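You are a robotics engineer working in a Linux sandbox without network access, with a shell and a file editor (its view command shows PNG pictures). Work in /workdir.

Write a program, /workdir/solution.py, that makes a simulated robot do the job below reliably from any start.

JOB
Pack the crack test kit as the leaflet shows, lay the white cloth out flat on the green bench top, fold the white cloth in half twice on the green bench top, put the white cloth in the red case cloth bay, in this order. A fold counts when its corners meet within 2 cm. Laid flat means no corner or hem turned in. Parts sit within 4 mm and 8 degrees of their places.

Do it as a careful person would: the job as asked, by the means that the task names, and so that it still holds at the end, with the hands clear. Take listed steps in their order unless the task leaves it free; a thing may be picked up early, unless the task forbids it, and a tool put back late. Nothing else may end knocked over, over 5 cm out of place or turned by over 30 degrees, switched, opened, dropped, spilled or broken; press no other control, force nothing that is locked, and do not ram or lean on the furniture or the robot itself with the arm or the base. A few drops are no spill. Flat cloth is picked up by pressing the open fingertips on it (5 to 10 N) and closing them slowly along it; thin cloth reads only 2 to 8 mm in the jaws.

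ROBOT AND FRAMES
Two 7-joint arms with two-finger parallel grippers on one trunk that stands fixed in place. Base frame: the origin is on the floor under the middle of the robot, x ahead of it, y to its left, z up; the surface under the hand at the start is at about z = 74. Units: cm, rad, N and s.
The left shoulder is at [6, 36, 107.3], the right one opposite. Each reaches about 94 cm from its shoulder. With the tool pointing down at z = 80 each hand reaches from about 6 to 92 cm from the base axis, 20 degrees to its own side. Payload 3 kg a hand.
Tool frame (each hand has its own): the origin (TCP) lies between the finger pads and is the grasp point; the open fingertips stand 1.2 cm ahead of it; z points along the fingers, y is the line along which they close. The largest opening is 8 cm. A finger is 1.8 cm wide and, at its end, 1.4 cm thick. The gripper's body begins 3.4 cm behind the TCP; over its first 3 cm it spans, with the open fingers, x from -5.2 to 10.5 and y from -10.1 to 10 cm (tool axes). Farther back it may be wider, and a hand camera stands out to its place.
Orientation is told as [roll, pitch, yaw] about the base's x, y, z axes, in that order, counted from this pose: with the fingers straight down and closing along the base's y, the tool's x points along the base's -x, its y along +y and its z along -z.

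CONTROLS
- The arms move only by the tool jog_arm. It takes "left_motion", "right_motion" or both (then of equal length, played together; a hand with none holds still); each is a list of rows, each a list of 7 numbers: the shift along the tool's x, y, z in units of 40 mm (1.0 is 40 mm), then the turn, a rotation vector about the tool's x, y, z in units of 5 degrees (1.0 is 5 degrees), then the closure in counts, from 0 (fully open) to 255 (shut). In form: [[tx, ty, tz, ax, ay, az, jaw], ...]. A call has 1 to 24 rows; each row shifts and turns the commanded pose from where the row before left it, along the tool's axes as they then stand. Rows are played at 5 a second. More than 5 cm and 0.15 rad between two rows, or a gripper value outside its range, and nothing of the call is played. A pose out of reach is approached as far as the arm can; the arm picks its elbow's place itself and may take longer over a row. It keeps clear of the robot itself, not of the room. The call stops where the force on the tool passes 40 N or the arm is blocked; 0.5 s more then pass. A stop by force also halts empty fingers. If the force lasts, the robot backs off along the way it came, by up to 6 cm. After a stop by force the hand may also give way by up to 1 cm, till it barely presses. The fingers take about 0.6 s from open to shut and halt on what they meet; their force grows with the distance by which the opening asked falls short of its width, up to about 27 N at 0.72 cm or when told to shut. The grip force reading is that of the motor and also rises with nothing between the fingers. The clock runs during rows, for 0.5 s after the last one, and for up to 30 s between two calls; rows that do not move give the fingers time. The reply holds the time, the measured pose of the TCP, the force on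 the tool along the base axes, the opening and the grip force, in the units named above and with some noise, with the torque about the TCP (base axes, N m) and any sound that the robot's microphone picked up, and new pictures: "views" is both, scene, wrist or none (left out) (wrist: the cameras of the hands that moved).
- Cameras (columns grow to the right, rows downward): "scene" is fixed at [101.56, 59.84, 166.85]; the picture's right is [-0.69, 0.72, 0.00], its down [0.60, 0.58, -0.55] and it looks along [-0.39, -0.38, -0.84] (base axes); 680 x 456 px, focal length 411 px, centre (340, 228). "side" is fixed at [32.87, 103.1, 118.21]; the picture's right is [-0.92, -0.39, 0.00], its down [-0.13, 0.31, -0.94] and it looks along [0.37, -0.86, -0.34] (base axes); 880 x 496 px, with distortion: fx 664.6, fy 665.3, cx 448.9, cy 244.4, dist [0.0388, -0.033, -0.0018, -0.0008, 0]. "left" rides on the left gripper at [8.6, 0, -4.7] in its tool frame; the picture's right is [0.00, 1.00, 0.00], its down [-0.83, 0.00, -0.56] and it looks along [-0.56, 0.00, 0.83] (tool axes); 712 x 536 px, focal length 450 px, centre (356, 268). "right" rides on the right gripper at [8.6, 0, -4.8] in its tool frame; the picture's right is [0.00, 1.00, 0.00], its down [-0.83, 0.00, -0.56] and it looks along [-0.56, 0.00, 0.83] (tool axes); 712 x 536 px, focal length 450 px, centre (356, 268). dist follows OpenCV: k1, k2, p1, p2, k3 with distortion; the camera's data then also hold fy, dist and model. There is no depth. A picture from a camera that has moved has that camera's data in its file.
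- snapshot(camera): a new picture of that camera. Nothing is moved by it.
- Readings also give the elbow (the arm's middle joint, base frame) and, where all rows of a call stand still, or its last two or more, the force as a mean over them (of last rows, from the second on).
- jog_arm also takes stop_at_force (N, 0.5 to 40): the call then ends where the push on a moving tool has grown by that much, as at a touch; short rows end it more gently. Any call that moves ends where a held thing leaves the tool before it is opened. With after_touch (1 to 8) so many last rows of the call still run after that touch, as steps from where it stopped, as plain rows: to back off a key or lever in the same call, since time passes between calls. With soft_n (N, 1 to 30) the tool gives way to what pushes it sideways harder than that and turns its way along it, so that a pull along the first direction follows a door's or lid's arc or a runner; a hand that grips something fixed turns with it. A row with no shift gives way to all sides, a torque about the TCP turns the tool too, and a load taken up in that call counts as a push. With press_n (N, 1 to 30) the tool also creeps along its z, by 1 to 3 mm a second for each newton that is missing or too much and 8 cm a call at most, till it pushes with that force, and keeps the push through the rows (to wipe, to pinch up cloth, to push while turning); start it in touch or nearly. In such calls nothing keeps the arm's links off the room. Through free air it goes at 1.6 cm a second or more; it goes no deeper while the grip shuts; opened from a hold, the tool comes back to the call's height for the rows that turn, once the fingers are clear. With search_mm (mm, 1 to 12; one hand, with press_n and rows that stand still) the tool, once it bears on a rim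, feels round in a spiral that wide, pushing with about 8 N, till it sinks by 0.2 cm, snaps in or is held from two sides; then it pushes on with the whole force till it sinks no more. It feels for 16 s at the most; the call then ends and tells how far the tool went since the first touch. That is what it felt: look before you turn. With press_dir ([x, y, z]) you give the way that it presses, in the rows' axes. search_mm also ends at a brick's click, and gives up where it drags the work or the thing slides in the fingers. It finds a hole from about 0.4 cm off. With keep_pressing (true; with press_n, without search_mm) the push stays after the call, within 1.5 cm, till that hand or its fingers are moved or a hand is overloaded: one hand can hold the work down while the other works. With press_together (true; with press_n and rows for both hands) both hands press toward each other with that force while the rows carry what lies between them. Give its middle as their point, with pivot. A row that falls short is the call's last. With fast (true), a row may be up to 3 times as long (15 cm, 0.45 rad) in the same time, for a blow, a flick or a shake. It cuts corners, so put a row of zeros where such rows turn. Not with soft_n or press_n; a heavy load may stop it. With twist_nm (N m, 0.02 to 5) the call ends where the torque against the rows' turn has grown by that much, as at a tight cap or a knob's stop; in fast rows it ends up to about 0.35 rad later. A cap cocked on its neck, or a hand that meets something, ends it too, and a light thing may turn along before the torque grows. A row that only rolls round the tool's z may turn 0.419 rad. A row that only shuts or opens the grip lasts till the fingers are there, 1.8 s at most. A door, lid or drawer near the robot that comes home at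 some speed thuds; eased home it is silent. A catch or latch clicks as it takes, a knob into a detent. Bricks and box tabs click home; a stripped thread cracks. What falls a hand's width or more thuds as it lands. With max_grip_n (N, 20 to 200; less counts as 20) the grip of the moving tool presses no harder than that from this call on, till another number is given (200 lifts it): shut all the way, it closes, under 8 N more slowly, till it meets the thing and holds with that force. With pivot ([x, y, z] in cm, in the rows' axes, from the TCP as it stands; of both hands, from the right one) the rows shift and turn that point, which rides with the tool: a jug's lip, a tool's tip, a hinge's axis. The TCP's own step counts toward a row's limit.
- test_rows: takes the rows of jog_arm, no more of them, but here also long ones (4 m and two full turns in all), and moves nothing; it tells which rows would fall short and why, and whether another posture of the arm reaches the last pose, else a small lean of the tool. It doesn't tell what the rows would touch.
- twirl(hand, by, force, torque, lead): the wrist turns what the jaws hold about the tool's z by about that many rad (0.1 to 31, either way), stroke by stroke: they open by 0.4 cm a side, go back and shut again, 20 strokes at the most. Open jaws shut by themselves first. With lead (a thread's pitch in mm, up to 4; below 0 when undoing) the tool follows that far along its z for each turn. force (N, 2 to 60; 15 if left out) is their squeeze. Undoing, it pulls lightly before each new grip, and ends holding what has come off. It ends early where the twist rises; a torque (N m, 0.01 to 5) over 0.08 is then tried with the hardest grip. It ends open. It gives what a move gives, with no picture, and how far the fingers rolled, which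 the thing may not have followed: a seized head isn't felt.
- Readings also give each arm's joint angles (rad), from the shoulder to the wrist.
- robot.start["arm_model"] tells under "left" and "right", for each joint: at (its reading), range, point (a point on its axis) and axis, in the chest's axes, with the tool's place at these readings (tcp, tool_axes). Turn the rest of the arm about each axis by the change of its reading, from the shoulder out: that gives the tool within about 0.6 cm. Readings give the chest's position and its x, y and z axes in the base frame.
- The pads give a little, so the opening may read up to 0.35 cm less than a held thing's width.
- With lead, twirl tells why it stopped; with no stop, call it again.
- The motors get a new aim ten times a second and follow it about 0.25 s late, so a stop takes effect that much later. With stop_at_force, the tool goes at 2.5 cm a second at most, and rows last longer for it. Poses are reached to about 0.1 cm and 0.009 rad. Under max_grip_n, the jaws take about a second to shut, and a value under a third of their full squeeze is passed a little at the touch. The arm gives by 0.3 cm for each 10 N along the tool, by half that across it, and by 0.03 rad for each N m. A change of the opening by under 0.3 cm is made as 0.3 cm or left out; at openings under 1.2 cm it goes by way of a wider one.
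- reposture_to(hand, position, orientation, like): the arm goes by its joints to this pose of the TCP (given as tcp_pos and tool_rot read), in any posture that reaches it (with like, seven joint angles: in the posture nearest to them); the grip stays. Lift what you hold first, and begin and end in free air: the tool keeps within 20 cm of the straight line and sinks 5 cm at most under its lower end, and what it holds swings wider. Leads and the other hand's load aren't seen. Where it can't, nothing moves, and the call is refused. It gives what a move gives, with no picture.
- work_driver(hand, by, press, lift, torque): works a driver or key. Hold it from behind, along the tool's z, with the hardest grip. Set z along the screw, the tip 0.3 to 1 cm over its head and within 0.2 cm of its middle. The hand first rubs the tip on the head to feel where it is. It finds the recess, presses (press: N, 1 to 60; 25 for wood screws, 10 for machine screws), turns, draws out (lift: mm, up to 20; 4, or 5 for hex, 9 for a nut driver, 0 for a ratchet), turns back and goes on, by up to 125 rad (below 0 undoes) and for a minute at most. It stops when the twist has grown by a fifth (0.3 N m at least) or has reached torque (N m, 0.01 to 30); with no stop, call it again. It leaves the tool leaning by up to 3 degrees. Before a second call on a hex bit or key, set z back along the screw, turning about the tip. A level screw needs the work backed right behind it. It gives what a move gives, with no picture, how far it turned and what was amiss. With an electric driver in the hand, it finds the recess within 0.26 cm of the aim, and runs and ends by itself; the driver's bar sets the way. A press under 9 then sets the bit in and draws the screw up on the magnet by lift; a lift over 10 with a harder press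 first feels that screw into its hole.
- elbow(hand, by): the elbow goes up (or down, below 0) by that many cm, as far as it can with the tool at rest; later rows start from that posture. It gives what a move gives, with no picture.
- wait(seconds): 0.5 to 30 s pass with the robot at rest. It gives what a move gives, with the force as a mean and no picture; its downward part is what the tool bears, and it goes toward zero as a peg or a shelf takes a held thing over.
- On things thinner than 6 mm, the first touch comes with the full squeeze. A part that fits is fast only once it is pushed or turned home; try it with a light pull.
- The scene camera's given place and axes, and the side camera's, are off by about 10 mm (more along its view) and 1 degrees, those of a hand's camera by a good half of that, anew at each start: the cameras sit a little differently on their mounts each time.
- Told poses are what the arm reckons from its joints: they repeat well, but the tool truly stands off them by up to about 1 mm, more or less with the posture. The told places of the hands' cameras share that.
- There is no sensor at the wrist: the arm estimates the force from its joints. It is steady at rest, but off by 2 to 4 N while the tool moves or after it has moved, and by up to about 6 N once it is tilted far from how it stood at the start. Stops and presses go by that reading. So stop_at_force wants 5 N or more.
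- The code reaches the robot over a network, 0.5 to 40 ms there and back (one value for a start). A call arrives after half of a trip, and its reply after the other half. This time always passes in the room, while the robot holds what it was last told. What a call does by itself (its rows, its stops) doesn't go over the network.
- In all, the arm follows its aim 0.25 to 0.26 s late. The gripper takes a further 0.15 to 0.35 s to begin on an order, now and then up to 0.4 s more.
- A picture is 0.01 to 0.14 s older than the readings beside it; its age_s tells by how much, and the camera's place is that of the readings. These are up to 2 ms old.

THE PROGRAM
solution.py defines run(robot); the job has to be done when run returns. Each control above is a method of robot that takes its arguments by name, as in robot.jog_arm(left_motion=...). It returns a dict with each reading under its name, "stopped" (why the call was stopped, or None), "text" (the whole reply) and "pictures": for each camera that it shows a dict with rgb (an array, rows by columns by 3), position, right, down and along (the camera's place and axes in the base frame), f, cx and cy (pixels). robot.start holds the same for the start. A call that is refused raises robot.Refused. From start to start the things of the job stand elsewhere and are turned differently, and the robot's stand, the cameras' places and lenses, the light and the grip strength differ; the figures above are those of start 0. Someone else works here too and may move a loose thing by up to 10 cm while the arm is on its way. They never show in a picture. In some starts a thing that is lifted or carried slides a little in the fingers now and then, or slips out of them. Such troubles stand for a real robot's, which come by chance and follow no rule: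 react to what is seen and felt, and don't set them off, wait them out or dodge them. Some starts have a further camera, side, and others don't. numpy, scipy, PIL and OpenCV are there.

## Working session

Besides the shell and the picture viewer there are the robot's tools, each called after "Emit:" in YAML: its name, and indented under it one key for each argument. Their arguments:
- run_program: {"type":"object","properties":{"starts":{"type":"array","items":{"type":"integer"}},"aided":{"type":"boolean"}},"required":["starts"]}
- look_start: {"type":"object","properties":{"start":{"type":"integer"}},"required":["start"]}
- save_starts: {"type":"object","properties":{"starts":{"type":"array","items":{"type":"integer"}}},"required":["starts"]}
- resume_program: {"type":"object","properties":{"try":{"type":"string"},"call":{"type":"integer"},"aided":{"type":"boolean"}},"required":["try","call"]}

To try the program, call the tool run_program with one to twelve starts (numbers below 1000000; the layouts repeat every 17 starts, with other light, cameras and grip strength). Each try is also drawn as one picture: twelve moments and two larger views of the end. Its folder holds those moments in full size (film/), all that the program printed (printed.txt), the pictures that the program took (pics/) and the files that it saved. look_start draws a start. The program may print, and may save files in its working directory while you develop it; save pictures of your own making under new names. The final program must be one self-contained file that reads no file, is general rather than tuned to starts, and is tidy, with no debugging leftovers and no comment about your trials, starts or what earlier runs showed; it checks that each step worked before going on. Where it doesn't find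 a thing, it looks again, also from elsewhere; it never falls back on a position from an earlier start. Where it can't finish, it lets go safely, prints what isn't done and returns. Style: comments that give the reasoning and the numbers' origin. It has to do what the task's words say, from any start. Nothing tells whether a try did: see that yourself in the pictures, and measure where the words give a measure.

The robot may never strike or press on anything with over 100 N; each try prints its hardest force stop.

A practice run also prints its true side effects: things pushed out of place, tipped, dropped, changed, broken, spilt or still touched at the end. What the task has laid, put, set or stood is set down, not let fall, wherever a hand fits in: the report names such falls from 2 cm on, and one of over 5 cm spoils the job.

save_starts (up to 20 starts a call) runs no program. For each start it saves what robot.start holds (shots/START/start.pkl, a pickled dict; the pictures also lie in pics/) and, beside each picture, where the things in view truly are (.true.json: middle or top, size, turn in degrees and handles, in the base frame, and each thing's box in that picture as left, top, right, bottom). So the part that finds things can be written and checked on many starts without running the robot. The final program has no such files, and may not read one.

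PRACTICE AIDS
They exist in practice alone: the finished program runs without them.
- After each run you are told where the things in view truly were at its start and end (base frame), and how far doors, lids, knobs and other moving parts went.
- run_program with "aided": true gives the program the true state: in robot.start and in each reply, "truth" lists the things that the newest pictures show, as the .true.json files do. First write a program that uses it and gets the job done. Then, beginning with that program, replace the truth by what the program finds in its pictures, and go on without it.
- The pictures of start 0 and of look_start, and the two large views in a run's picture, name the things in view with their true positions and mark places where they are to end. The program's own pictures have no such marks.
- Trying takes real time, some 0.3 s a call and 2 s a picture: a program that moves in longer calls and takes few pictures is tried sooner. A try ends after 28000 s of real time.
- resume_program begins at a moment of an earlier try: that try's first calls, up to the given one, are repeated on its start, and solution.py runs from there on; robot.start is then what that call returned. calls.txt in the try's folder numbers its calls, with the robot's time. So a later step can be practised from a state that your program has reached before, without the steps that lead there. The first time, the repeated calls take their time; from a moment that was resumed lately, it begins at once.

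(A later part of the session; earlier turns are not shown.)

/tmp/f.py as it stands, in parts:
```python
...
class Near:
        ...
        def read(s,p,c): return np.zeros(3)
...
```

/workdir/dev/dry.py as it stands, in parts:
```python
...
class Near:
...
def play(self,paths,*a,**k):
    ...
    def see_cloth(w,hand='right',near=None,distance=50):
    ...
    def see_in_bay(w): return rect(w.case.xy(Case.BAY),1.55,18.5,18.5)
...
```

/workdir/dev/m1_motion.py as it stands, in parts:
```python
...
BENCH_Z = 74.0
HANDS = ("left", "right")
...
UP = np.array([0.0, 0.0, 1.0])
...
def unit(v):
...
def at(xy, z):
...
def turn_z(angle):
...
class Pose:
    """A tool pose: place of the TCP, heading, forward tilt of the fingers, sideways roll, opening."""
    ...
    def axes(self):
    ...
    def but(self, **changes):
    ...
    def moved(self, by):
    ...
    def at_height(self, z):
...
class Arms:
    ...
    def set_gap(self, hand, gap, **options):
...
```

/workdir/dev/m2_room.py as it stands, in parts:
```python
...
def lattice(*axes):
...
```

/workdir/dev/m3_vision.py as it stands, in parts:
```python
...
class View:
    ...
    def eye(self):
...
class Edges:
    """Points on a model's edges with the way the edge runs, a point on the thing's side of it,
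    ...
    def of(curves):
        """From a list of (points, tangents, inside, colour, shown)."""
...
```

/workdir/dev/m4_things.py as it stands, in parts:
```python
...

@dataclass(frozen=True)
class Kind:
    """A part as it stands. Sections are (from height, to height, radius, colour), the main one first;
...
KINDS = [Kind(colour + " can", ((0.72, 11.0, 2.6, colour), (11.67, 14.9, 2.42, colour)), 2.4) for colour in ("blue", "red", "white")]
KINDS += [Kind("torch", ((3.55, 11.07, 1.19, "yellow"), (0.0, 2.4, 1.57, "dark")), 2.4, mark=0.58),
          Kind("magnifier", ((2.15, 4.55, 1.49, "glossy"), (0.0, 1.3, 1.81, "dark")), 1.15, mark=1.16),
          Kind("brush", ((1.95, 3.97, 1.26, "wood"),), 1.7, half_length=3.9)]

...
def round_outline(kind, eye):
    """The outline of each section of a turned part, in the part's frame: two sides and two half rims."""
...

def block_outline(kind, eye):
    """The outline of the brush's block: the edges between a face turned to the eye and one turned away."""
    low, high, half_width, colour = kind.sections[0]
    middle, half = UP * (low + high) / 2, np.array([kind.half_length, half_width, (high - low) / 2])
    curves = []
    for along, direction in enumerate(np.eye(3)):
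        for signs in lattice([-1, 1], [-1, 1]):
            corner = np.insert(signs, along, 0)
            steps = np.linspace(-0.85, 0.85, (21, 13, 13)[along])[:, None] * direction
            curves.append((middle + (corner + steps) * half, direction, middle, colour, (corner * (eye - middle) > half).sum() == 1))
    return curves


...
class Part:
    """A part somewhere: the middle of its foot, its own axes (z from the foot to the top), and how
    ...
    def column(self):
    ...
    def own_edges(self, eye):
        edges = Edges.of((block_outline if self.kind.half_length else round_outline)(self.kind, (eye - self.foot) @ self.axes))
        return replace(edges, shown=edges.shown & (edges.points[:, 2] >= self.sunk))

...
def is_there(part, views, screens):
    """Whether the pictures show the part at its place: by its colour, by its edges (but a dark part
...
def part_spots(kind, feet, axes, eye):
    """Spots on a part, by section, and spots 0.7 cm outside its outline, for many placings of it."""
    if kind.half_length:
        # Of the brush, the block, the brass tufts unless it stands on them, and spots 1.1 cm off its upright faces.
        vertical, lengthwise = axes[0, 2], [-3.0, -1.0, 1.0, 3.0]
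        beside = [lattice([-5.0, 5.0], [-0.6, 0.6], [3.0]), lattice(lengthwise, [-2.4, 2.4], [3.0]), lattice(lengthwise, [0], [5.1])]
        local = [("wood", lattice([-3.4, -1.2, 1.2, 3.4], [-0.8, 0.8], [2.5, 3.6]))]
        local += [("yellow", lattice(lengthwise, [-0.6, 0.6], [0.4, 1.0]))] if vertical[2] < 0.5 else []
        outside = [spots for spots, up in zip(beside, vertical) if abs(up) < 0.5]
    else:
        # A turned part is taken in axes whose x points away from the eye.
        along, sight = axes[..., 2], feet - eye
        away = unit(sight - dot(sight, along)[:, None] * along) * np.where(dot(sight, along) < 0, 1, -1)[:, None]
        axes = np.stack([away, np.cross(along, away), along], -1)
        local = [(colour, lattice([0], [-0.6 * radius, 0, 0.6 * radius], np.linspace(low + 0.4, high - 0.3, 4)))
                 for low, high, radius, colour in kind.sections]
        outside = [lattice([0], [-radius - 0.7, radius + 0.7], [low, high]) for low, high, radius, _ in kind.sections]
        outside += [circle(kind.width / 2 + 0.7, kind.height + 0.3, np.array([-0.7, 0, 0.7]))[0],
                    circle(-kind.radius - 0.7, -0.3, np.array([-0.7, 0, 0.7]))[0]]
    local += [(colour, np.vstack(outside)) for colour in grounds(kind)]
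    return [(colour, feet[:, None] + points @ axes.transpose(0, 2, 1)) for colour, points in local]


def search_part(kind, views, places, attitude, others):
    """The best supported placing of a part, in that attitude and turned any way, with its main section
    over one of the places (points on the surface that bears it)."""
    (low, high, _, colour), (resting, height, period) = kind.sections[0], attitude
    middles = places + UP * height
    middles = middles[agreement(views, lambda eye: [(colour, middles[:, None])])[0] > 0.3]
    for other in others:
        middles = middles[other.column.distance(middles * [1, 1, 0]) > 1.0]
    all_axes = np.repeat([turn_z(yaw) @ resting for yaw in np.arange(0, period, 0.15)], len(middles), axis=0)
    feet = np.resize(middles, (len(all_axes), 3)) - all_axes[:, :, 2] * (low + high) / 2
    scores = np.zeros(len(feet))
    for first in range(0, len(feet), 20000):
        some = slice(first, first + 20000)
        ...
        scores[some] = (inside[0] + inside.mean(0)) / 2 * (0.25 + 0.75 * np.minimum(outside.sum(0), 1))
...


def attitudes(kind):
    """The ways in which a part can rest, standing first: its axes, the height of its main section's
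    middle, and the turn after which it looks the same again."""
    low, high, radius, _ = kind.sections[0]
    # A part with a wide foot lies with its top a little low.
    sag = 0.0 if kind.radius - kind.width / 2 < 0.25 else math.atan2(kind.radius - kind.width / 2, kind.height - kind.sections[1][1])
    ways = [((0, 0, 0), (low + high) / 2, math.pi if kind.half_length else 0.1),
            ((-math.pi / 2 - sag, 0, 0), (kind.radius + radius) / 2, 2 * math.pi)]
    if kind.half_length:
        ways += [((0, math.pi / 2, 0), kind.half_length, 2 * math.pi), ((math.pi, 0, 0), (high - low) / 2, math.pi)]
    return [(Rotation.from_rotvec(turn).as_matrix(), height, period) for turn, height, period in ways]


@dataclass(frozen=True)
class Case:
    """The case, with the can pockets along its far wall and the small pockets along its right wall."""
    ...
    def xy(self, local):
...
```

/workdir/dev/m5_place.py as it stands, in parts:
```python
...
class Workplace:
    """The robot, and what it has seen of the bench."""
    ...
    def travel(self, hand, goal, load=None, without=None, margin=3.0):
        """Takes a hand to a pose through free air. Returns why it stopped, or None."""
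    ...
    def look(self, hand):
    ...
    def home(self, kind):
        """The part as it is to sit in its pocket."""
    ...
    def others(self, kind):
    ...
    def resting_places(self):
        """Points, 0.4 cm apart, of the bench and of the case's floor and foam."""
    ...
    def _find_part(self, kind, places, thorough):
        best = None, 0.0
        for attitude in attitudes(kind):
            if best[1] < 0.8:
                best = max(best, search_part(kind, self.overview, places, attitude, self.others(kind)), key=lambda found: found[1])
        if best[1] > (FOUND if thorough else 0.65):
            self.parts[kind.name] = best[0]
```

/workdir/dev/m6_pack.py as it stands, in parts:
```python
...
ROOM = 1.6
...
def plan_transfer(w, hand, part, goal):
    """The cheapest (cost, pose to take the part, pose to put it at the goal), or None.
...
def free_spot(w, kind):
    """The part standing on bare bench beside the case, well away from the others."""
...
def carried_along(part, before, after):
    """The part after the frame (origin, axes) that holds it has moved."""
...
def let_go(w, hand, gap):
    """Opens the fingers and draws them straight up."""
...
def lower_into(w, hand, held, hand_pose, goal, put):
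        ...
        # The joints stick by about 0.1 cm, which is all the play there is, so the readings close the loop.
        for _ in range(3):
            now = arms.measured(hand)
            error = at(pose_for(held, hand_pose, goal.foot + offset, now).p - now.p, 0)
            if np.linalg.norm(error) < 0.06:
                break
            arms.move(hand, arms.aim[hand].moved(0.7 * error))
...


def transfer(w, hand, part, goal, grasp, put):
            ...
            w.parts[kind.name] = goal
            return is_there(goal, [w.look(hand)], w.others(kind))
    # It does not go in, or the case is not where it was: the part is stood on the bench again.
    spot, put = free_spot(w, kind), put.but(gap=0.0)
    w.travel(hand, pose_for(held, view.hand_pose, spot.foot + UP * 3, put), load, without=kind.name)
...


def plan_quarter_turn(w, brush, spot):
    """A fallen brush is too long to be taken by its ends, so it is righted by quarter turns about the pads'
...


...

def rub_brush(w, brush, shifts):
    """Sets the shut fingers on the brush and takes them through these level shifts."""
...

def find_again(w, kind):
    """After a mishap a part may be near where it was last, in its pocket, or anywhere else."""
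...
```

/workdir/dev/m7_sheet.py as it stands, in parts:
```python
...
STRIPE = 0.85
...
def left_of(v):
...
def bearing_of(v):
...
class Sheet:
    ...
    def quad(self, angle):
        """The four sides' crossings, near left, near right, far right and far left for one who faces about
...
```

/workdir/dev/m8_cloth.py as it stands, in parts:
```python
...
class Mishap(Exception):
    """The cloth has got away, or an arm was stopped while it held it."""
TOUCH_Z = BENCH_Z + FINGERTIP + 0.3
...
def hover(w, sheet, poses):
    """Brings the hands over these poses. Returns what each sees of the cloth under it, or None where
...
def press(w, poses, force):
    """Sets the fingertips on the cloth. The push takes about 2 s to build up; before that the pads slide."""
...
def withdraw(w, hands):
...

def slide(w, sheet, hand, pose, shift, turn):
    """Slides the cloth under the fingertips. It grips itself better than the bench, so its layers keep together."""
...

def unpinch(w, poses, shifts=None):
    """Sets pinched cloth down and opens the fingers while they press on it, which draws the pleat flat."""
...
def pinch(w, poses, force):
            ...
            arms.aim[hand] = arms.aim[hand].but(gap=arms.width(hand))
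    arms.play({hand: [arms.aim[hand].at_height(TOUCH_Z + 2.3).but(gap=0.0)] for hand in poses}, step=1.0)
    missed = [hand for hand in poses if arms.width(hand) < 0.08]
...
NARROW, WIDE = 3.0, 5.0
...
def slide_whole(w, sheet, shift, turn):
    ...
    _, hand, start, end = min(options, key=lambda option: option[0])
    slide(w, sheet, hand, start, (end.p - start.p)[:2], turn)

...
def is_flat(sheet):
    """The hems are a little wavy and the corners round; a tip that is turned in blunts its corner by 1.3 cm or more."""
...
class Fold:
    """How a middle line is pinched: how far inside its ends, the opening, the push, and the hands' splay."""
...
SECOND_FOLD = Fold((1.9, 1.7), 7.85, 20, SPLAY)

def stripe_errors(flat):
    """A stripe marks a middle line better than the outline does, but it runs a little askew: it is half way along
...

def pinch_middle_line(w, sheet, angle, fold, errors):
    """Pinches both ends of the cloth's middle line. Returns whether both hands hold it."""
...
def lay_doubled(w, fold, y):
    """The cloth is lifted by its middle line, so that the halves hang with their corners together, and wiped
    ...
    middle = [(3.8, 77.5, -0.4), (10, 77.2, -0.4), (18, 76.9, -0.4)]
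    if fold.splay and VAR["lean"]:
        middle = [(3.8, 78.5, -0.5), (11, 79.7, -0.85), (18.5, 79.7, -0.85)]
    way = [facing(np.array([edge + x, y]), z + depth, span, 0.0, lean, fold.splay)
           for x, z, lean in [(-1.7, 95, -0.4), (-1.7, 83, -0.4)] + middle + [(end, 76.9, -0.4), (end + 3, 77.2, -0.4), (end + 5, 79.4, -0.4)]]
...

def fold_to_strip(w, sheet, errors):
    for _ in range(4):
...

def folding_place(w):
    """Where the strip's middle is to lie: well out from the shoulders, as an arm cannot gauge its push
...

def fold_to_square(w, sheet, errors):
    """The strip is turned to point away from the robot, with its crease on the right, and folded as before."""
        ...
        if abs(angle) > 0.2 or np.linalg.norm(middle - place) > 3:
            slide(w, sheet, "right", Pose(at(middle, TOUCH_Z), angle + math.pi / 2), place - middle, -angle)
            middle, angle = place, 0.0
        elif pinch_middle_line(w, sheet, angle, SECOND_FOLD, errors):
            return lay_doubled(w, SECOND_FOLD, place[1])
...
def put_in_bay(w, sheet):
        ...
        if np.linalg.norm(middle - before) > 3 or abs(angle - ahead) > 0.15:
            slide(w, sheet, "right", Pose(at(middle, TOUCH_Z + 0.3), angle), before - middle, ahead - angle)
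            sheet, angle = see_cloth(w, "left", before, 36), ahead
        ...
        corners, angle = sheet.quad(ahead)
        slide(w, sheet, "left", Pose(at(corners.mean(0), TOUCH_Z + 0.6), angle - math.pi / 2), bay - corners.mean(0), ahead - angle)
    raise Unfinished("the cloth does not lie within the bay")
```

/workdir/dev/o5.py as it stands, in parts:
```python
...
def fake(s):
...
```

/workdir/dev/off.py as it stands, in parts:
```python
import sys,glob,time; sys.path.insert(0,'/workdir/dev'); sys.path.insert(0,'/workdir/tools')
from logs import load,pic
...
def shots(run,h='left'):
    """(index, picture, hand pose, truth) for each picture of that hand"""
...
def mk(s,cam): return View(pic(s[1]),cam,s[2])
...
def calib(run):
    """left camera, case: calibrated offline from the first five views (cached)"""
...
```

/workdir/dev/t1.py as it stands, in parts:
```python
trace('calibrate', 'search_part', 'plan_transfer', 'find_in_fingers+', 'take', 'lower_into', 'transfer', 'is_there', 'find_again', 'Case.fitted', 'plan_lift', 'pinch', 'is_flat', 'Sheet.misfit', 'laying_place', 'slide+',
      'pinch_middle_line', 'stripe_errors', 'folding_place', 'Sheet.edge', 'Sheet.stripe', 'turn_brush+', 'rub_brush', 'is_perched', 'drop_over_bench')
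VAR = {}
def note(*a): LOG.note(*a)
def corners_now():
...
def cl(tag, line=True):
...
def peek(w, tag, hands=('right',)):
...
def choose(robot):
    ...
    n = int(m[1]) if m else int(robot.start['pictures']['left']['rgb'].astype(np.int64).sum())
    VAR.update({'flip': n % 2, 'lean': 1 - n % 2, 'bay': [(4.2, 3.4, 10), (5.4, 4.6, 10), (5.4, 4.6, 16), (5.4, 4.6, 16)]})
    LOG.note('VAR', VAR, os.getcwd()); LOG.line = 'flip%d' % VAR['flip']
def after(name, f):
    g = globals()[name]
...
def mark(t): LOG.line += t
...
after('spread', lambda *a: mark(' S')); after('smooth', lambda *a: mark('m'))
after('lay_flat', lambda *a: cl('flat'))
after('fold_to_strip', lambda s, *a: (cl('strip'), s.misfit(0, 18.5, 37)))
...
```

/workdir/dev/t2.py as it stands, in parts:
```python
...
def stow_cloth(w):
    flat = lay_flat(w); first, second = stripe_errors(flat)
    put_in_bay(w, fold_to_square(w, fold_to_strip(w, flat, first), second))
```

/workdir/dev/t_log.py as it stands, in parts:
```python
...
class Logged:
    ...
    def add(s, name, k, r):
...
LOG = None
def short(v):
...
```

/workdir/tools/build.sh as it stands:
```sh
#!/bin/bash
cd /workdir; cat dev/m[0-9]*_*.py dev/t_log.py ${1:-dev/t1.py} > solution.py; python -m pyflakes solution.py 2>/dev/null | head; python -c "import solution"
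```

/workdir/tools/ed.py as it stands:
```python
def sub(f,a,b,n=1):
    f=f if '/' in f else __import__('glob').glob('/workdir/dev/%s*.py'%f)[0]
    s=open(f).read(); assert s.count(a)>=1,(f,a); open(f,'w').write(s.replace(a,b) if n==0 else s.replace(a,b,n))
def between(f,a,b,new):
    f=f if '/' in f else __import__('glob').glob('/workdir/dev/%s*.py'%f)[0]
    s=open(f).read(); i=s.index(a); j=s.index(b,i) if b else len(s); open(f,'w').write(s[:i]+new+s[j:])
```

View /workdir/view/a.png

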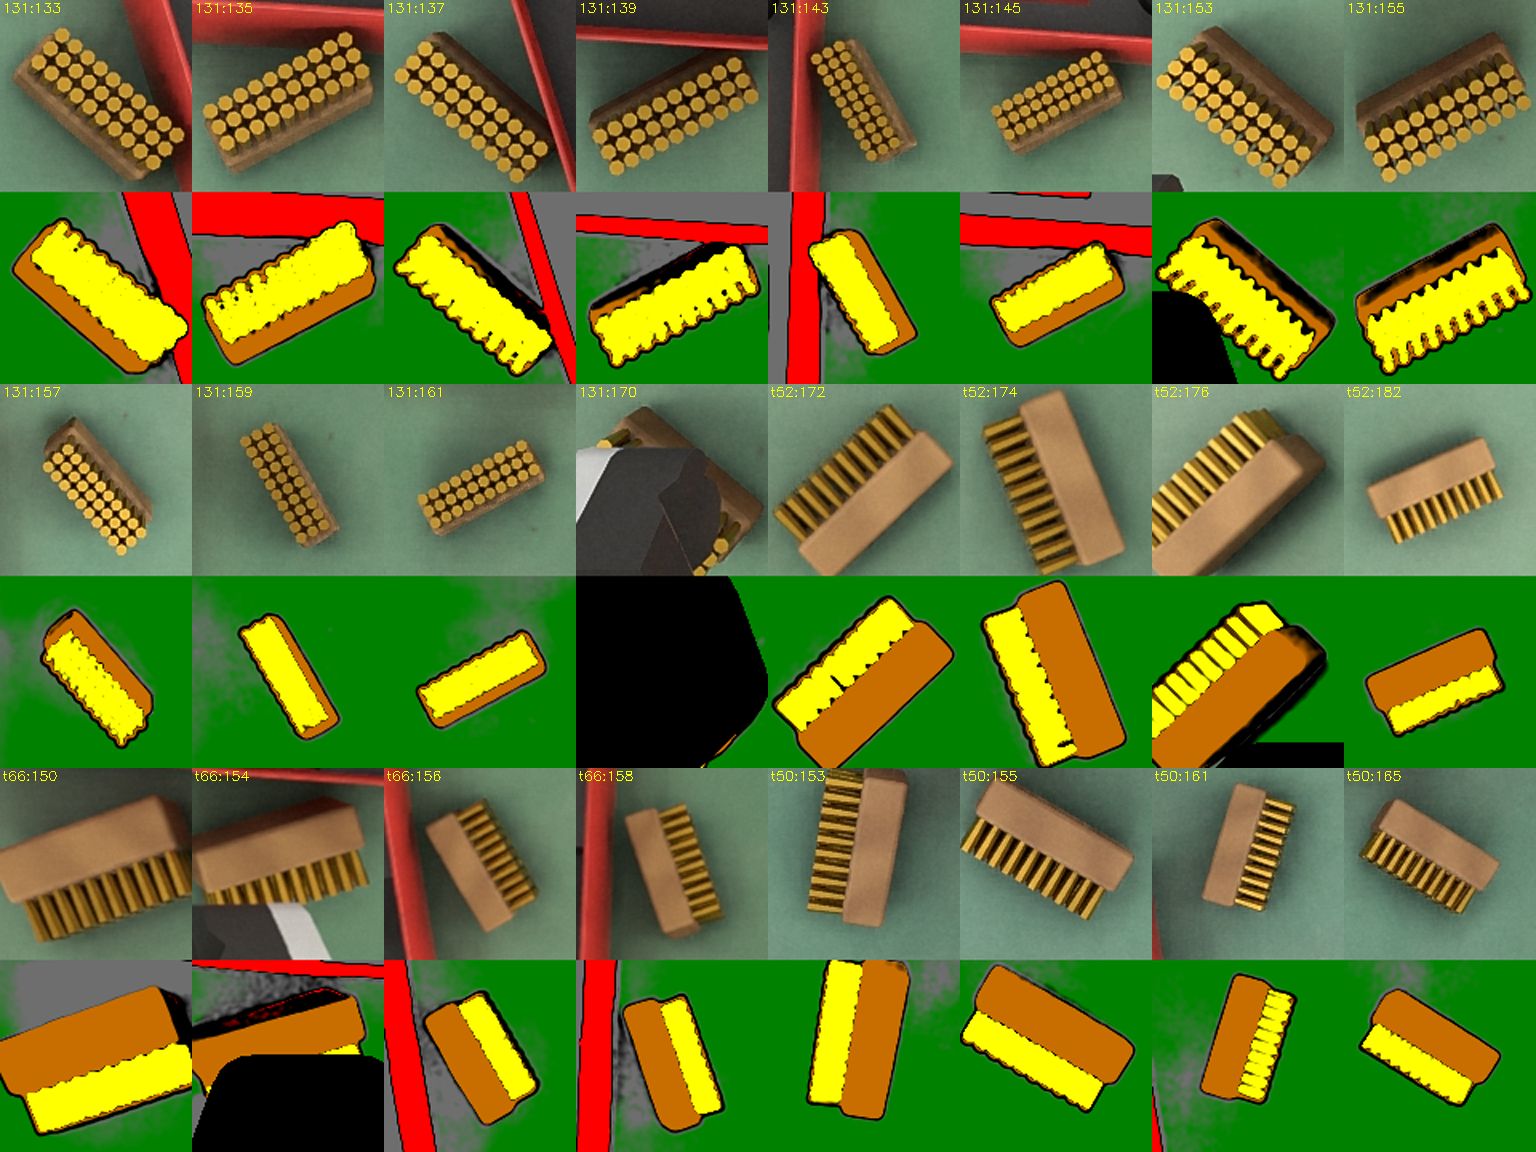

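```bash
cd /workdir && python3 - <<'E'
import sys; sys.path.insert(0,'/workdir/tools')
from ed import *
sub('m4','''KINDS += [Kind("torch"''','''KINDS += [Kind("torch"''')
sub('m4','''Kind("brush", ((1.95, 3.97, 1.26, "wood"),), 1.7, half_length=3.9)]''','''Kind("brush", ((1.95, 3.97, 1.26, "wood"), (0.0, 1.95, 1.1, "yellow")), 1.7, half_length=3.9)]''')
between('m4','def block_outline','@dataclass(frozen=True)\nclass Part','''def block_outline(kind, eye, fallen):
    """The outline of the brush's block: the edges between a face turned to the eye and one turned away.
    Of a fallen brush, those in line with the tufts (which end 0.3 cm short of the block) do not show."""
    (low, high, half_width, colour), (_, _, tuft_width, _) = kind.sections
    middle, half = UP * (low + high) / 2, np.array([kind.half_length, half_width, (high - low) / 2])
    tufts, curves = np.array([[0.3 - kind.half_length, -tuft_width, 0], [kind.half_length - 0.3, tuft_width, low]]), []
    for along, direction in enumerate(np.eye(3)):
        for signs in lattice([-1, 1], [-1, 1]):
            corner = np.insert(signs, along, 0)
            points = middle + (corner + np.linspace(-0.85, 0.85, (21, 13, 13)[along])[:, None] * direction) * half
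            passes = (tufts[:, None] - eye) / (points - eye + 1e-9)
            in_line = passes.min(0).max(1) < passes.max(0).min(1)
            curves.append((points, direction, middle, colour, (((corner * (eye - middle) > half).sum() == 1) & ~(in_line & fallen))[:, None]))
    return curves


''')
sub('m4','''        edges = Edges.of((block_outline if self.kind.half_length else round_outline)(self.kind, (eye - self.foot) @ self.axes))
''','''        eye = (eye - self.foot) @ self.axes
        edges = Edges.of(block_outline(self.kind, eye, not self.upright) if self.kind.half_length else round_outline(self.kind, eye))
''')
between('m4','        # Of the brush, the block, the brass','    else:\n        # A turned part','''        # Of the brush, the block and the tufts unless the other covers them, and spots 1.1 cm off its upright faces.
        vertical, lengthwise = axes[0, 2], [-3.0, -1.0, 1.0, 3.0]
        beside = [lattice([-5.0, 5.0], [-0.6, 0.6], [3.0]), lattice(lengthwise, [-2.4, 2.4], [3.0]), lattice(lengthwise, [0], [5.1])]
        local = [("wood", lattice([-3.4, -1.2, 1.2, 3.4], [-0.8, 0.8], [2.5, 3.6]))] if vertical[2] > -0.5 else []
        local += [("yellow", lattice(lengthwise, [-0.6, 0.6], [0.4, 1.0]))] if vertical[2] < 0.5 else []
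        outside = [spots for spots, up in zip(beside, vertical) if abs(up) < 0.5]
''')
sub('m4','''    """The best supported placing of a part, in that attitude and turned any way, with its main section
    over one of the places (points on the surface that bears it)."""
    (low, high, _, colour), (resting, height, period) = kind.sections[0], attitude
''','''    """The best supported placing of a part, in that attitude and turned any way, over one of the places
    (points on the surface that bears it)."""
    resting, (low, high, _, colour), height, period = attitude
''')
between('m4','def attitudes','@dataclass(frozen=True)\nclass Case','''def attitudes(kind):
    """The ways in which a part can rest, standing first: its axes, the section that shows best, the height
    of that section's middle, and the turn after which it looks the same again."""
    main, foot = kind.sections
    # A part with a wide foot lies with its top a little low.
    sag = 0.0 if kind.radius - kind.width / 2 < 0.25 else math.atan2(kind.radius - kind.width / 2, kind.height - foot[1])
    ways = [((0, 0, 0), main, (main[0] + main[1]) / 2, math.pi if kind.half_length else 0.1),
            ((-math.pi / 2 - sag, 0, 0), main, (kind.radius + main[2]) / 2, 2 * math.pi)]
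    if kind.half_length:
        ways += [((0, math.pi / 2, 0), main, kind.half_length, 2 * math.pi), ((math.pi, 0, 0), foot, kind.height - foot[1] / 2, math.pi)]
    return [(Rotation.from_rotvec(turn).as_matrix(), *rest) for turn, *rest in ways]


''')
E
cat > /tmp/h3.py <<'E'
__name__='x'
exec(open('/workdir/dev/off.py').read())
k=KINDS[5]
for run,groups in (('063_start131',[(141,143,145),(157,159,161),(174,176,178)]),('054_start52',[(178,180,182)]),('054_start66',[(156,158,160)]),('047_start50',[(161,163,165)])):
    cam,case,_=calib(run); S=shots(run)
    for g in groups:
        ss=[s for s in S if g[0]<=s[0]<=g[-1]]; V=[mk(s,cam) for s in ss]; t=[s[3].get('brass block brush') for s in ss if s[3].get('brass block brush')][-1]
        w=Workplace.__new__(Workplace); w.case=case; P=w.resting_places(); P=P[np.linalg.norm(P[:,:2]-t['centre'][:2],axis=1)<12]
        print(run,[s[0] for s in ss],t['centre'],t['tilt'],t['yaw'])
        for a in attitudes(k):
            p,sc=search_part(k,V,P,a,[]); print('    %.2f'%sc, None if p is None else (p.foot+2*p.axes[:,2],p.axes[:,2],round(math.degrees(p.yaw))))
E
python3 /tmp/h3.py
```

```text
063_start131 [141, 143, 145] [52.1, 16.2, 76.0] 180 -59.0
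    0.45 (array([52.69, 15.76, 76.  ]), array([0., 0., 1.]), 28)
    0.77 (array([51.79, 16.8 , 75.26]), array([ 0.52, -0.86,  0.  ]), -149)
    0.49 (array([54.04, 18.1 , 77.9 ]), array([ 0.48, -0.88,  0.  ]), -62)
    0.98 (array([52.15, 16.18, 75.97]), array([ 0., -0., -1.]), 31)
063_start131 [157, 159, 161] [55.5, 10.3, 76.0] 180 -58.0
    0.29 (array([56.52,  9.04, 76.  ]), array([0., 0., 1.]), 32)
    0.74 (array([55.19, 10.89, 75.26]), array([ 0.53, -0.85,  0.  ]), -148)
    0.47 (array([53.56,  9.46, 77.9 ]), array([ 0.59, -0.81,  0.  ]), -54)
    0.98 (array([55.56, 10.27, 75.97]), array([ 0., -0., -1.]), 32)
063_start131 [174, 176, 178] [59.0, 4.3, 76.0] 180 -57.0
    0.00 None
    0.57 (array([58.75,  4.94, 75.26]), array([ 0.56, -0.83,  0.  ]), -146)
    0.42 (array([57.52,  3.12, 77.9 ]), array([-0.96, -0.27,  0.  ]), -164)
    0.99 (array([59.07,  4.22, 75.97]), array([ 0., -0., -1.]), 32)
054_start52 [178, 180, 182] [44.9, -7.9, 75.3] 90 28.0
    0.62 (array([45.38, -7.84, 76.  ]), array([0., 0., 1.]), 116)
    0.92 (array([44.72, -8.09, 75.26]), array([0.9 , 0.43, 0.  ]), -64)
    0.61 (array([43.61, -5.76, 77.9 ]), array([0.87, 0.49, 0.  ]), 29)
    0.46 (array([44.86, -8.15, 75.97]), array([ 0.,  0., -1.]), 129)
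054_start66 [156, 158, 160] [62.1, 19.9, 75.3] 90 -69.0
    0.60 (array([61.91, 20.36, 76.  ]), array([0., 0., 1.]), 22)
    0.99 (array([62.14, 19.93, 75.26]), array([-0.37,  0.93,  0.  ]), 22)
    0.53 (array([60.05, 18.97, 77.9 ]), array([-0.63,  0.78,  0.  ]), 129)
    0.69 (array([62.37, 19.43, 75.97]), array([ 0., -0., -1.]), 21)
047_start50 [161, 163, 165] [76.4, 7.2, 75.3] 90 -116.0
    0.65 (array([76.03,  7.57, 76.  ]), array([0., 0., 1.]), 156)
    1.00 (array([76.32,  7.05, 75.26]), array([0.43, 0.9 , 0.  ]), -25)
    0.51 (array([77.64,  5.64, 77.9 ]), array([0.82, 0.57, 0.  ]), 35)
    0.67 (array([76.33,  6.57, 75.97]), array([ 0.,  0., -1.]), 157)
```

```bash
cd /workdir && cat > /tmp/h4.py <<'E'
__name__='x'
exec(open('/workdir/dev/o5.py').read())
k=KINDS[5]
for lay in (12,8,14,11):
    w,T=fake(lay)
    for q in KINDS[:5]: w.parts[q.name]=w.home(q)
    for ai in (1,3):
        ax,sec,h,per=attitudes(k)[ai]
        for off in ((-5,-24.7),(-2,-30),(10,-30)):
            txt=''
            for yaw in np.arange(0,6.28 if ai==1 else 3.14,.4):
                A=turn_z(yaw)@ax; b=Part(k,at(w.case.xy(off),74+h)-A[:,2]*(sec[0]+sec[1])/2,A); w.parts['brush']=b
                p=plan_quarter_turn(w,b,w.case.xy((-2,-32))); txt+=p[1][0] if p else '-'
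            print(lay,ai,off,txt)
E
time python3 /tmp/h4.py
```

```text
12 1 (-5, -24.7) --l--rrr--llllll
12 1 (-2, -30) llll-rrr--llrlr-
12 1 (10, -30) ----rr----ll--r-
12 3 (-5, -24.7) l-llllll
12 3 (-2, -30) llllrlrr
12 3 (10, -30) --llrrrr
8 1 (-5, -24.7) --l--rr---lllll-
8 1 (-2, -30) --llrrr---lllrr-
8 1 (10, -30) -r--r-----l---rr
8 3 (-5, -24.7) --------
8 3 (-2, -30) --------
8 3 (10, -30) --------
14 1 (-5, -24.7) --l---rr--llllll
14 1 (-2, -30) llll--rrrrrrrrll
14 1 (10, -30) ll-l-rrr--llrrll
14 3 (-5, -24.7) --------
14 3 (-2, -30) --------
14 3 (10, -30) --------
11 1 (-5, -24.7) --l--rrr-llll---
11 1 (-2, -30) ---l-rrrrrrlrr--
11 1 (10, -30) ----rr---l--rrr-
11 3 (-5, -24.7) --------
11 3 (-2, -30) --------
11 3 (10, -30) --------
real	0m25.009s
user	0m25.114s
sys	0m0.081s
```

```bash
cd /workdir && python3 - <<'E'
import sys; sys.path.insert(0,'/workdir/tools')
from ed import *
sub('m5','''        best = None, 0.0
        for attitude in attitudes(kind):
            if best[1] < 0.8:
                best = max(best, search_part(kind, self.overview, places, attitude, self.others(kind)), key=lambda found: found[1])
''','''        found = (search_part(kind, self.overview, places, attitude, self.others(kind)) for attitude in attitudes(kind))
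        standing = next(found)
        best = standing if standing[1] > 0.8 else max(standing, *found, key=lambda option: option[1])
''')
between('m6','def plan_quarter_turn','def rub_brush','''def brush_moves(w, brush, spot, swing):
    """The ways to take the fallen brush to the spot while the hand swings from this tilt one way to the same
    the other way. It is held 1.9 cm off its middle, for the camera to clear the bench at the forward tilt.
    Each is (cost, hand, pose to take it, pose to put it, the brush then), the cheapest first."""
    kind, (length, across, top) = brush.kind, brush.axes.T
    on_end, on_side, options = abs(length[2]) > 0.7, abs(across[2]) > 0.7, []
    middle, width = (brush.foot + top * kind.height / 2, kind.height) if on_side else (brush.foot + top * (kind.height - 1.0), kind.width)
    if on_end:
        ways, tilt, heights = [(-top, UP), (top, UP)][:1 if swing else 2], swing, (kind.half_length + 1.9, kind.height - 1.0)
    else:
        # The fingertips' corners reach 1.5 cm below the TCP.
        ways, tilt, heights = [(length, length), (-length, -length)], -swing, (1.75, kind.half_length + 1.9)
        middle[2] += 1.75 - (kind.radius if on_side else 1.0)
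    for hand in HANDS:
        takes = [Pose(middle + 1.9 * off, bearing_of(ahead) + turns * 2 * math.pi, tilt, gap=width + ROOM) for ahead, off in ways for turns in (-1, 0, 1)]
        puts = rated(w, hand, kind, [Pose(at(spot, BENCH_Z + heights[swing > 0]), yaw, -tilt, gap=width + ROOM) for yaw in np.arange(-3.0, 3.1, 0.3)])
        options += [(a + b + 0.3 * abs(take.yaw - put.yaw), hand, take, put, carried_along(brush, (take.p, take.axes), (put.p, put.axes)))
                    for a, take in rated(w, hand, kind, takes) for b, put in puts]
    return sorted(options, key=lambda option: option[0])


def turn_brush(w, brush):
    """A fallen brush is too long to be taken by its ends, so it is righted by quarter turns about the pads'
    axis: it is stood on its end, then laid on its bristles. Where it lies badly for that, it is first set
    down better, or slid clear under the fingertips."""
    arms, kind, spot = w.arms, brush.kind, free_spot(w, brush.kind).foot[:2]
    swings, plain = (brush_moves(w, brush, spot, swing) for swing in (math.pi / 4, 0.0))
    leading_on = (move for move in swings or plain if move[-1].upright or brush_moves(w, move[-1], spot, math.pi / 4))
    move = next(leading_on, swings[0] if swings else None)
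    if not move:
        return rub_brush(w, brush, [7 * unit(spot - brush.column.middle)])
    _, hand, grasp, put, turned = move
    if take(w, hand, brush, grasp):
        w.travel(hand, put.moved(UP * 3).but(gap=0.0), (brush.balls - grasp.p) @ grasp.axes, without=kind.name, margin=4.0)
        arms.move(hand, put.moved(-UP * 0.3).but(gap=0.0), step=0.25, stop_at_force=6)
        let_go(w, hand, put.gap + 1)
        w.parts[kind.name] = turned


''')
sub('m6','''            return is_there(goal, [w.look(hand)], w.others(kind))
    # It does''','''            return is_there(goal, [w.look(hand)], w.others(kind))
        break
    # It does''')
E
cat > /tmp/h4.py <<'E'
__name__='x'
exec(open('/workdir/dev/o5.py').read())
k=KINDS[5]
def seq(w,b,spot):
    t=''
    for _ in range(5):
        if b.upright: return t
        swings, plain = (brush_moves(w, b, spot, s) for s in (math.pi / 4, 0.0))
        m=next((m for m in swings or plain if m[-1].upright or brush_moves(w,m[-1],spot,math.pi/4)), swings[0] if swings else None)
        if not m: return t+'-'
        t+=m[1][0].upper() if swings else m[1][0]; b=m[-1]
    return t+'?'
for lay in (12,8,14,11):
    w,T=fake(lay)
    for q in KINDS[:5]: w.parts[q.name]=w.home(q)
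    for ai in (1,3):
        ax,sec,h,per=attitudes(k)[ai]
        for off in ((-5,-24.7),(10,-30),(-5,0)):
            txt=''
            for yaw in np.arange(0,6.28 if ai==1 else 3.14,.6):
                A=turn_z(yaw)@ax; b=Part(k,at(w.case.xy(off),74+h+.4*(off[1]==0))-A[:,2]*(sec[0]+sec[1])/2,A); w.parts['brush']=b
                txt+=' '+seq(w,b,w.case.xy((-2,-32)))
            print(lay,ai,off,txt)
E
time python3 /tmp/h4.py
```

```text
12 1 (-5, -24.7)  lLL rLL LlL RR RR LrR rLR LR LL LL LL
12 1 (10, -30)  lLL LlL LlL RR RlL lRR rLR LR LrR RR lLL
12 1 (-5, 0)  lLL lLL lLL LL lRR lLrR lLrR LrR LrR lLL lLL
12 3 (-5, -24.7)  LR rLR LR LR LR lLR
12 3 (10, -30)  lLR LR LR RL RL lLR
12 3 (-5, 0)  lLR lLR LR lLR lLR lLR
8 1 (-5, -24.7)  lLlL rLR LlL RL RL LlL RrR LR LR LR lLlL
8 1 (10, -30)  lLlL RL lRL LR - lLR RrR LR RrR lRL RL
8 1 (-5, 0)  lLR lLlL lLR LR lRL lLR lLR LlL LlL lRL lLR
8 3 (-5, -24.7)  LrR rLrR LrR LrR LrR lLrR
8 3 (10, -30)  lLrR LrR lRrL RrL RrL lLrR
8 3 (-5, 0)  lLrR lLrR LrR lRrL lRrL lLrR
14 1 (-5, -24.7)  lLR rLR LlL LlL RL RL rRL LR LR LR LR
14 1 (10, -30)  LR LlL LR RL RL RL rRL LR RL LR LR
14 1 (-5, 0)  RL lLR lLR lRrR lRL rLR lRL LlL LlL rRL rRL
14 3 (-5, -24.7)  LrR rRrL LrR LrR LrR lLrR
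14 3 (10, -30)  LrR rRrL LrR RrL LrR LrR
14 3 (-5, 0)  RrL lLrR LrR - lLrR rRrL
11 1 (-5, -24.7)  rRrR LlL LlL RR RR RR LR LR LR RrR RrR
11 1 (10, -30)  rRrR LlL rLR RR RrR rRR LR rRR RR RR rRrR
11 1 (-5, 0)  rRR rRrR rLR lRR RrR rRrR rRR LlL lRR lRR rRR
11 3 (-5, -24.7)  RlL LrR LlR RlL RlL lRlL
11 3 (10, -30)  rRlL LlR rRlL RlL RlL rRlL
11 3 (-5, 0)  rRlL rRlL LlR lRlL RlL rRlL
real	2m18.065s
user	2m17.916s
sys	0m0.132s
```

```bash
cd /workdir && python3 - <<'E'
import sys; sys.path.insert(0,'/workdir/tools')
from ed import *
between('m8','def slide(w','def unpinch','''def slide(w, sheet, hand, pose, *stages):
    """Slides the cloth under the fingertips; each stage is a shift and a turn from where it lay.
    It grips itself better than the bench, so its layers keep together."""
    if hover(w, sheet, {hand: pose}) and press(w, {hand: pose}, 6):
        start = w.arms.aim[hand]
        w.arms.move(hand, *(start.but(p=start.p + at(shift, 0), yaw=start.yaw + turn) for shift, turn in stages), step=1.0, turn=0.1, press_n=6)
    withdraw(w, [hand])


''')
sub('m8','slide(w, sheet, hand, start, (end.p - start.p)[:2], turn)','slide(w, sheet, hand, start, ((end.p - start.p)[:2], turn))')
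sub('m8','angle + math.pi / 2), place - middle, -angle)','angle + math.pi / 2), (place - middle, -angle))')
sub('m8','angle), before - middle, ahead - angle)','angle), (before - middle, ahead - angle))')
sub('m8','angle - math.pi / 2), bay - corners.mean(0), ahead - angle)','angle - math.pi / 2), (bay - corners.mean(0), ahead - angle))')
between('m8','def stripe_errors','def pinch_middle_line','''def blue_hems(flat):
    """How blue the near, right, far and left hems are."""
    corners = flat.quad(0.0)[0]
    return [flat.read(flat.blue, np.linspace(a, b, 40)[4:-4] + STRIPE / 2 * left_of(unit(b - a))).mean() for a, b in zip(corners, np.roll(corners, -1, 0))]


def turn_flat(w, flat, turn):
    """Turns the flat cloth about its middle, out where its corners stay on the bench and off the case."""
    corners, angle = flat.quad(0.0)
    middle, turn = corners.mean(0), turn - angle
    pivot, rest = (np.array([w.near_edge + x, w.case.middle[1] - y]) for x, y in ((26.5, 50), (21, 46)))
    slide(w, flat, "right", Pose(at(middle, TOUCH_Z), -turn / 2 + 0.2), (pivot - middle, 0.0), (pivot - middle, turn), (rest - middle, turn))
    return see_cloth(w, near=rest)


''')
between('m8','def fold_to_strip','def folding_place','''def fold_to_strip(w, sheet):
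    near, right, far, left = blue_hems(sheet)
    fold = Fold(VAR["inside"] if left > right else VAR["inside"][::-1], WIDE, VAR["force"], 0.0)
    errors = math.copysign(1, far - near) * (np.array([0.3, 0.45]) if left > right else np.array([0.45, 0.3]))
    for _ in range(4):
        if pinch_middle_line(w, sheet, 0.0, fold, errors):
            return lay_doubled(w, fold, w.case.middle[1] - 45)
        sheet = see_cloth(w, near=sheet.middle)
        if not is_flat(sheet):
            raise Mishap("the cloth no longer lies flat")
    raise Mishap("the first fold was not pinched")


''')
sub('m8','def fold_to_square(w, sheet, errors):','def fold_to_square(w, sheet):')
sub('m8','pinch_middle_line(w, sheet, angle, SECOND_FOLD, errors)','pinch_middle_line(w, sheet, angle, SECOND_FOLD, second_errors())')
sub('m8','''    if fold.splay and VAR["lean"]:
        middle = [(3.8, 78.5, -0.5), (11, 79.7, -0.85), (18.5, 79.7, -0.85)]
''','')
sub('m8','''    for _ in range(3):
        sheet = see_in_bay(w)
        if not sheet.found:
            break
        if (np.abs((sheet.outline - bay) @ turn_z(case.yaw)[:2, :2]) < Case.BAY_HALF).all():''','''    for _ in range(3):
        sheet = see_in_bay(w)
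        if not sheet.found:
            break
        if (np.abs((sheet.outline - bay) @ turn_z(case.yaw)[:2, :2]) < np.add(Case.BAY_HALF, 0.8)).all():''')
sub('m9','''            first, second = stripe_errors(flat)
            square = fold_to_square(w, fold_to_strip(w, flat, first), second)
''','''            if VAR["turn"]:
                flat = turn_flat(w, flat, VAR["turn"])
            square = fold_to_square(w, fold_to_strip(w, flat))
''')
s=open('dev/t1.py').read()
s=s.replace("'stripe_errors', ","'blue_hems', ")
i=s.index("    VAR.update("); j=s.index("def after(")
s=s[:i]+'''    P = math.pi
    table = [(0, (6.2, 4.6), 0, None), (0, (6.2, 4.6), 1, 'brush'), (0, (7.4, 1.6), 0, 'torch'), (0, (9.2, 4.6), 1, None),
             (0, (4.6, 4.6), 1, 'red can'), (0, (6.9, 2.3), 1, 'brush2'), (P, (6.2, 4.6), 0, None), (P, (6.2, 4.6), 1, None),
             (P, (7.4, 1.6), 1, 'magnifier'), (P / 2, (1.6, 1.6), 0, None), (P / 2, (1.6, 1.6), 1, None), (P, (9.2, 4.6), 0, None)]
    turn, inside, flip, spill_ = table[(n - 143) % 12]
    VAR.update({'turn': turn, 'inside': inside, 'force': 12 if inside[0] < 2 else 15, 'flip': flip, 'spill': spill_,
                'bay': [(4.2, 3.4, 10), (5.4, 4.6, 10), (5.4, 4.6, 16), (5.4, 4.6, 16)]})
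    LOG.note('VAR', VAR, os.getcwd()); LOG.line = 'turn%.0f in%s flip%d %s' % (math.degrees(turn), inside, flip, spill_ or '')
def second_errors():
    """from the truth: top layer's vertex beside its stripe; on the open side the lower layer's vertex"""
    c = corners_now()[1]; A, B, C, D = c[:, :2]
    if VAR['turn'] == math.pi / 2: top, low, blue_way = A + (D - A) * 360 / 739, B + (C - B) * 374 / 736, A - D
    else:
        top, low, blue_way = A + (B - A) * 362 / 737, D + (C - D) * 376 / 759, A - B
        if VAR['turn']: top, low = low, top
    v = math.copysign(0.42, blue_way[0]); o = v + float(np.clip((low - top)[0], -1, 1))
    LOG.note('second', v, o)
    return (o, 0.75 * v) if VAR['flip'] else (0.75 * v, o)
def spill(w, what):
    kind = next(k for k in KINDS if k.name == what.rstrip('2')); part, spot = w.parts[kind.name], free_spot(w, kind)
    _, grasp, put = plan_transfer(w, 'left', part, spot)
    if take(w, 'left', part, grasp):
        put = put.but(gap=0.0, yaw=-0.6, tilt=0.0); w.travel('left', put.moved(UP * 7), without=kind.name, margin=7)
        q = {'brush': put.but(roll=1.0).at_height(85), 'brush2': put.but(roll=-1.15).at_height(88), 'magnifier': put.but(roll=1.1).at_height(85)}.get(what, put.but(tilt=0.55).moved(UP * 0.7))
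        w.arms.move('left', q.at_height(max(q.p[2], w.arms.aim['left'].p[2])), q); w.arms.set_gap('left', 8.0); w.arms.move('left', q.moved(UP * 12), q.but(roll=0.0, tilt=0.0).moved(UP * 12))
        w.arms.aim['left'] = w.arms.aim['left'].but(gap=8.0); w.parts[kind.name] = spot; find_again(w, kind)
        LOG.note('SPILT', short(w.parts[kind.name])); mark(' spilt%.1f' % w.parts[kind.name].axes[2, 2])
real_pack_part = pack_part
def pack_part(w, kind):
    if VAR['spill'] and VAR['spill'].rstrip('2') == kind.name:
        what, VAR['spill'] = VAR['spill'], None; spill(w, what)
    real_pack_part(w, kind)
'''+s[j:]
s=s.replace("after('lay_flat', lambda *a: cl('flat'))","after('lay_flat', lambda *a: cl('flat')); after('turn_flat', lambda s, *a: (cl('flat'), is_flat(s)))")
open('dev/t1.py','w').write(s)
sub('m8','''    arms.play({hand: [arms.aim[hand].at_height(TOUCH_Z + 2.3)''','''    if force > 16 and len(poses) == 2: peek(w, "shut", HANDS)
    arms.play({hand: [arms.aim[hand].at_height(TOUCH_Z + 2.3)''')
E
bash tools/build.sh; cat dev/dry.py | head -70; grep -n "Sheet.misfit" runs/063_start13[2348]/notes.txt | cut -c1-120
```

```text
# dry run of the cloth steps with a fake robot that only integrates rows
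__name__='x'
exec(open('/workdir/dev/o5.py').read())
import pickle
VAR={'bay':[(5.4,4.6,10)],'flip':0,'lean':1}
def peek(*a): pass
def both_layers(*a): return True
def note(*a): pass
def note_cloth(t): pass
class Fake:
    def __init__(s):
        s.P={'left':(np.array([36.,52,110]),TOOL_DOWN.copy(),8.),'right':(np.array([36.,-52,110]),TOOL_DOWN.copy(),8.)}; s.n=0; s.start=s.rep(); s.worst=[]
    def rep(s):
        r={'stopped':None,'text':''}
        for h,(p,R,g) in s.P.items():
            r.update({h+'_tcp_pos':p,h+'_tool_rot':Rotation.from_matrix(R@TOOL_DOWN).as_euler('xyz'),h+'_width':max(g,.4),h+'_grip_force':20 if g<.1 else 0,h+'_wrist_force':[0,0,0],h+'_joint angles':[0]*7})
        return r
    def test_rows(s,**k): return {'text':''}
    def jog_arm(s,**k):
        for h in HANDS:
            rows=k.get(h+'_motion',[]); assert len(rows)<=24
            for r in rows:
                p,R,g=s.P[h]; assert np.linalg.norm(r[:3])*4<=5 and np.linalg.norm(r[3:6])*5/57.3<=.15,r
                s.P[h]=(p+R@np.array(r[:3])*4,R@Rotation.from_rotvec(np.array(r[3:6])*5,degrees=True).as_matrix(),8-r[6]*8/255)
            s.n+=len(rows)/ (2 if len([x for x in k if 'motion' in x])==2 else 1)
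        return s.rep()
def rect(c,a,d,wd):
    s=Sheet.__new__(Sheet); s.low=np.array([20.,-80]); g=lattice(np.arange(700),np.arange(1300)).reshape(700,1300,2)*CELL+s.low
    l=np.abs((g-c)@turn_z(a)[:2,:2]); s.mask=(l[...,0]<d/2)&(l[...,1]<wd/2); s.area=s.mask.sum()*.01; s.found=s.whole=True; s.light=s.mask*1.; s.blue=s.mask*0.
    contour = max(cv2.findContours(s.mask.astype(np.uint8), cv2.RETR_EXTERNAL, cv2.CHAIN_APPROX_NONE)[0], key=len); s.outline=s.low+CELL*contour[:,0,::-1]; s.middle=np.array(c,float); s.depth=CELL*ndimage.distance_transform_edt(s.mask); return s
class Near:
    def edge(s,*a): return 0.
    def stripe(s,*a): return 0.
close_up=lambda *a:Near()
_play=Arms.play
import traceback
def play(self,paths,*a,**k):
    who=[f.name for f in traceback.extract_stack() if f.name not in ('<module>','play','move','carry','travel','go','park','set_gap')]
    steps=self._steps(paths,2.0,.13)
    for h in paths:
        P=Postures(h,[q[h] for q in steps]); sp=P.spare.min(); cl=P.clearance(W.obstacles()).min()
        if sp<0 or cl<.3: print('   !!',h,who[-2:],'spare %.1f clear %.1f'%(sp,cl))
    return _play(self,paths,*a,**k)
Arms.play=play
for n in eval(sys.argv[1]):
    w,T=fake(n); W=w; w.robot=Fake(); w.arms=Arms(w.robot); e,cy=w.near_edge,w.case.middle[1]
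    for k in KINDS: w.parts[k.name]=w.home(k)
    class V:
        def project(s,p): return p
        def read(s,p,c): return np.zeros(3)
    w.look=lambda h:V()
    lx,y=laying_place(w,(math.pi/4,0)); fp,fa=folding_place(w),0.; R=turn_z(fa)[:2,:2]
    print(n,'case',w.case.middle,'line',lx,y-cy,'place',fp-(e,cy))
    Q=[rect((e+22,y),.1,33,37),rect((e+22,y),.1,34,37),rect((e+22,y),0,37,37),rect((e+20,cy-45),0,18.5,37),rect(fp,fa,37,18.5),rect((e+20,fp[1]),fa,18.5,18.5),rect(w.case.xy((-8.5,-38)),1.55,18.5,18.5)]
    def see_cloth(w,hand='right',near=None,distance=50):
        w.look_at(hand,Q[0].middle,distance,0.); return Q.pop(0) if len(Q)>1 else Q[0]
    def see_in_bay(w): return rect(w.case.xy(Case.BAY),1.55,18.5,18.5)
    def slide_whole(*a): print('slide',a[2:]); Q.insert(0,rect(a[1].middle+a[2],.1+a[3],33,37))
    s=lay_flat(w); a,b=stripe_errors(s); s=fold_to_strip(w,s,a); s=fold_to_square(w,s,b); put_in_bay(w,s); print('  rows',w.robot.n); drop_over_bench(w)
runs/063_start132/notes.txt:100:[187 283s] Sheet.misfit  -> (16.42 3.53 4.39)
runs/063_start132/notes.txt:105:[196 302s] Sheet.misfit  -> (16.31 0.51 4.57)
runs/063_start132/notes.txt:113:[219 357s] Sheet.misfit  -> (0.14 0.44 0.72)
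runs/063_start132/notes.txt:127:[239 400s] Sheet.misfit  -> (-0.18 1.65 1.40)
runs/063_start132/notes.txt:140:[269 464s] Sheet.misfit  -> (-0.15 0.80 1.34)
runs/063_start132/notes.txt:150:[310 540s] Sheet.misfit  -> (0.15 1.14 1.34)
runs/063_start133/notes.txt:82:[137 226s] Sheet.misfit  -> (16.96 3.80 3.98)
runs/063_start133/notes.txt:90:[160 284s] Sheet.misfit  -> (0.82 0.74 0.46)
runs/063_start133/notes.txt:104:[180 330s] Sheet.misfit  -> (0.06 1.56 1.27)
runs/063_start133/notes.txt:117:[212 406s] Sheet.misfit  -> (0.19 1.30 1.33)
runs/063_start133/notes.txt:125:[239 455s] Sheet.misfit  -> (1.01 2.45 1.18)
runs/063_start134/notes.txt:77:[138 234s] Sheet.misfit  -> (16.48 3.77 4.34)
runs/063_start134/notes.txt:82:[147 252s] Sheet.misfit  -> (16.53 3.29 4.30)
runs/063_start134/notes.txt:90:[171 308s] Sheet.misfit  -> (0.29 0.62 0.73)
runs/063_start134/notes.txt:104:[191 355s] Sheet.misfit  -> (-0.22 1.92 1.38)
runs/063_start134/notes.txt:117:[220 424s] Sheet.misfit  -> (-0.29 0.70 0.79)
runs/063_start134/notes.txt:128:[260 497s] Sheet.misfit  -> (0.98 1.78 2.20)
runs/063_start138/notes.txt:81:[133 219s] Sheet.misfit  -> (16.39 3.52 4.15)
runs/063_start138/notes.txt:86:[142 238s] Sheet.misfit  -> (16.68 3.25 4.14)
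runs/063_start138/notes.txt:94:[166 300s] Sheet.misfit  -> (0.29 0.44 0.58)
runs/063_start138/notes.txt:108:[186 347s] Sheet.misfit  -> (-0.25 1.63 1.52)
runs/063_start138/notes.txt:121:[215 410s] Sheet.misfit  -> (0.70 2.06 1.81)
runs/063_start138/notes.txt:129:[242 464s] Sheet.misfit  -> (0.21 1.20 1.14)
```

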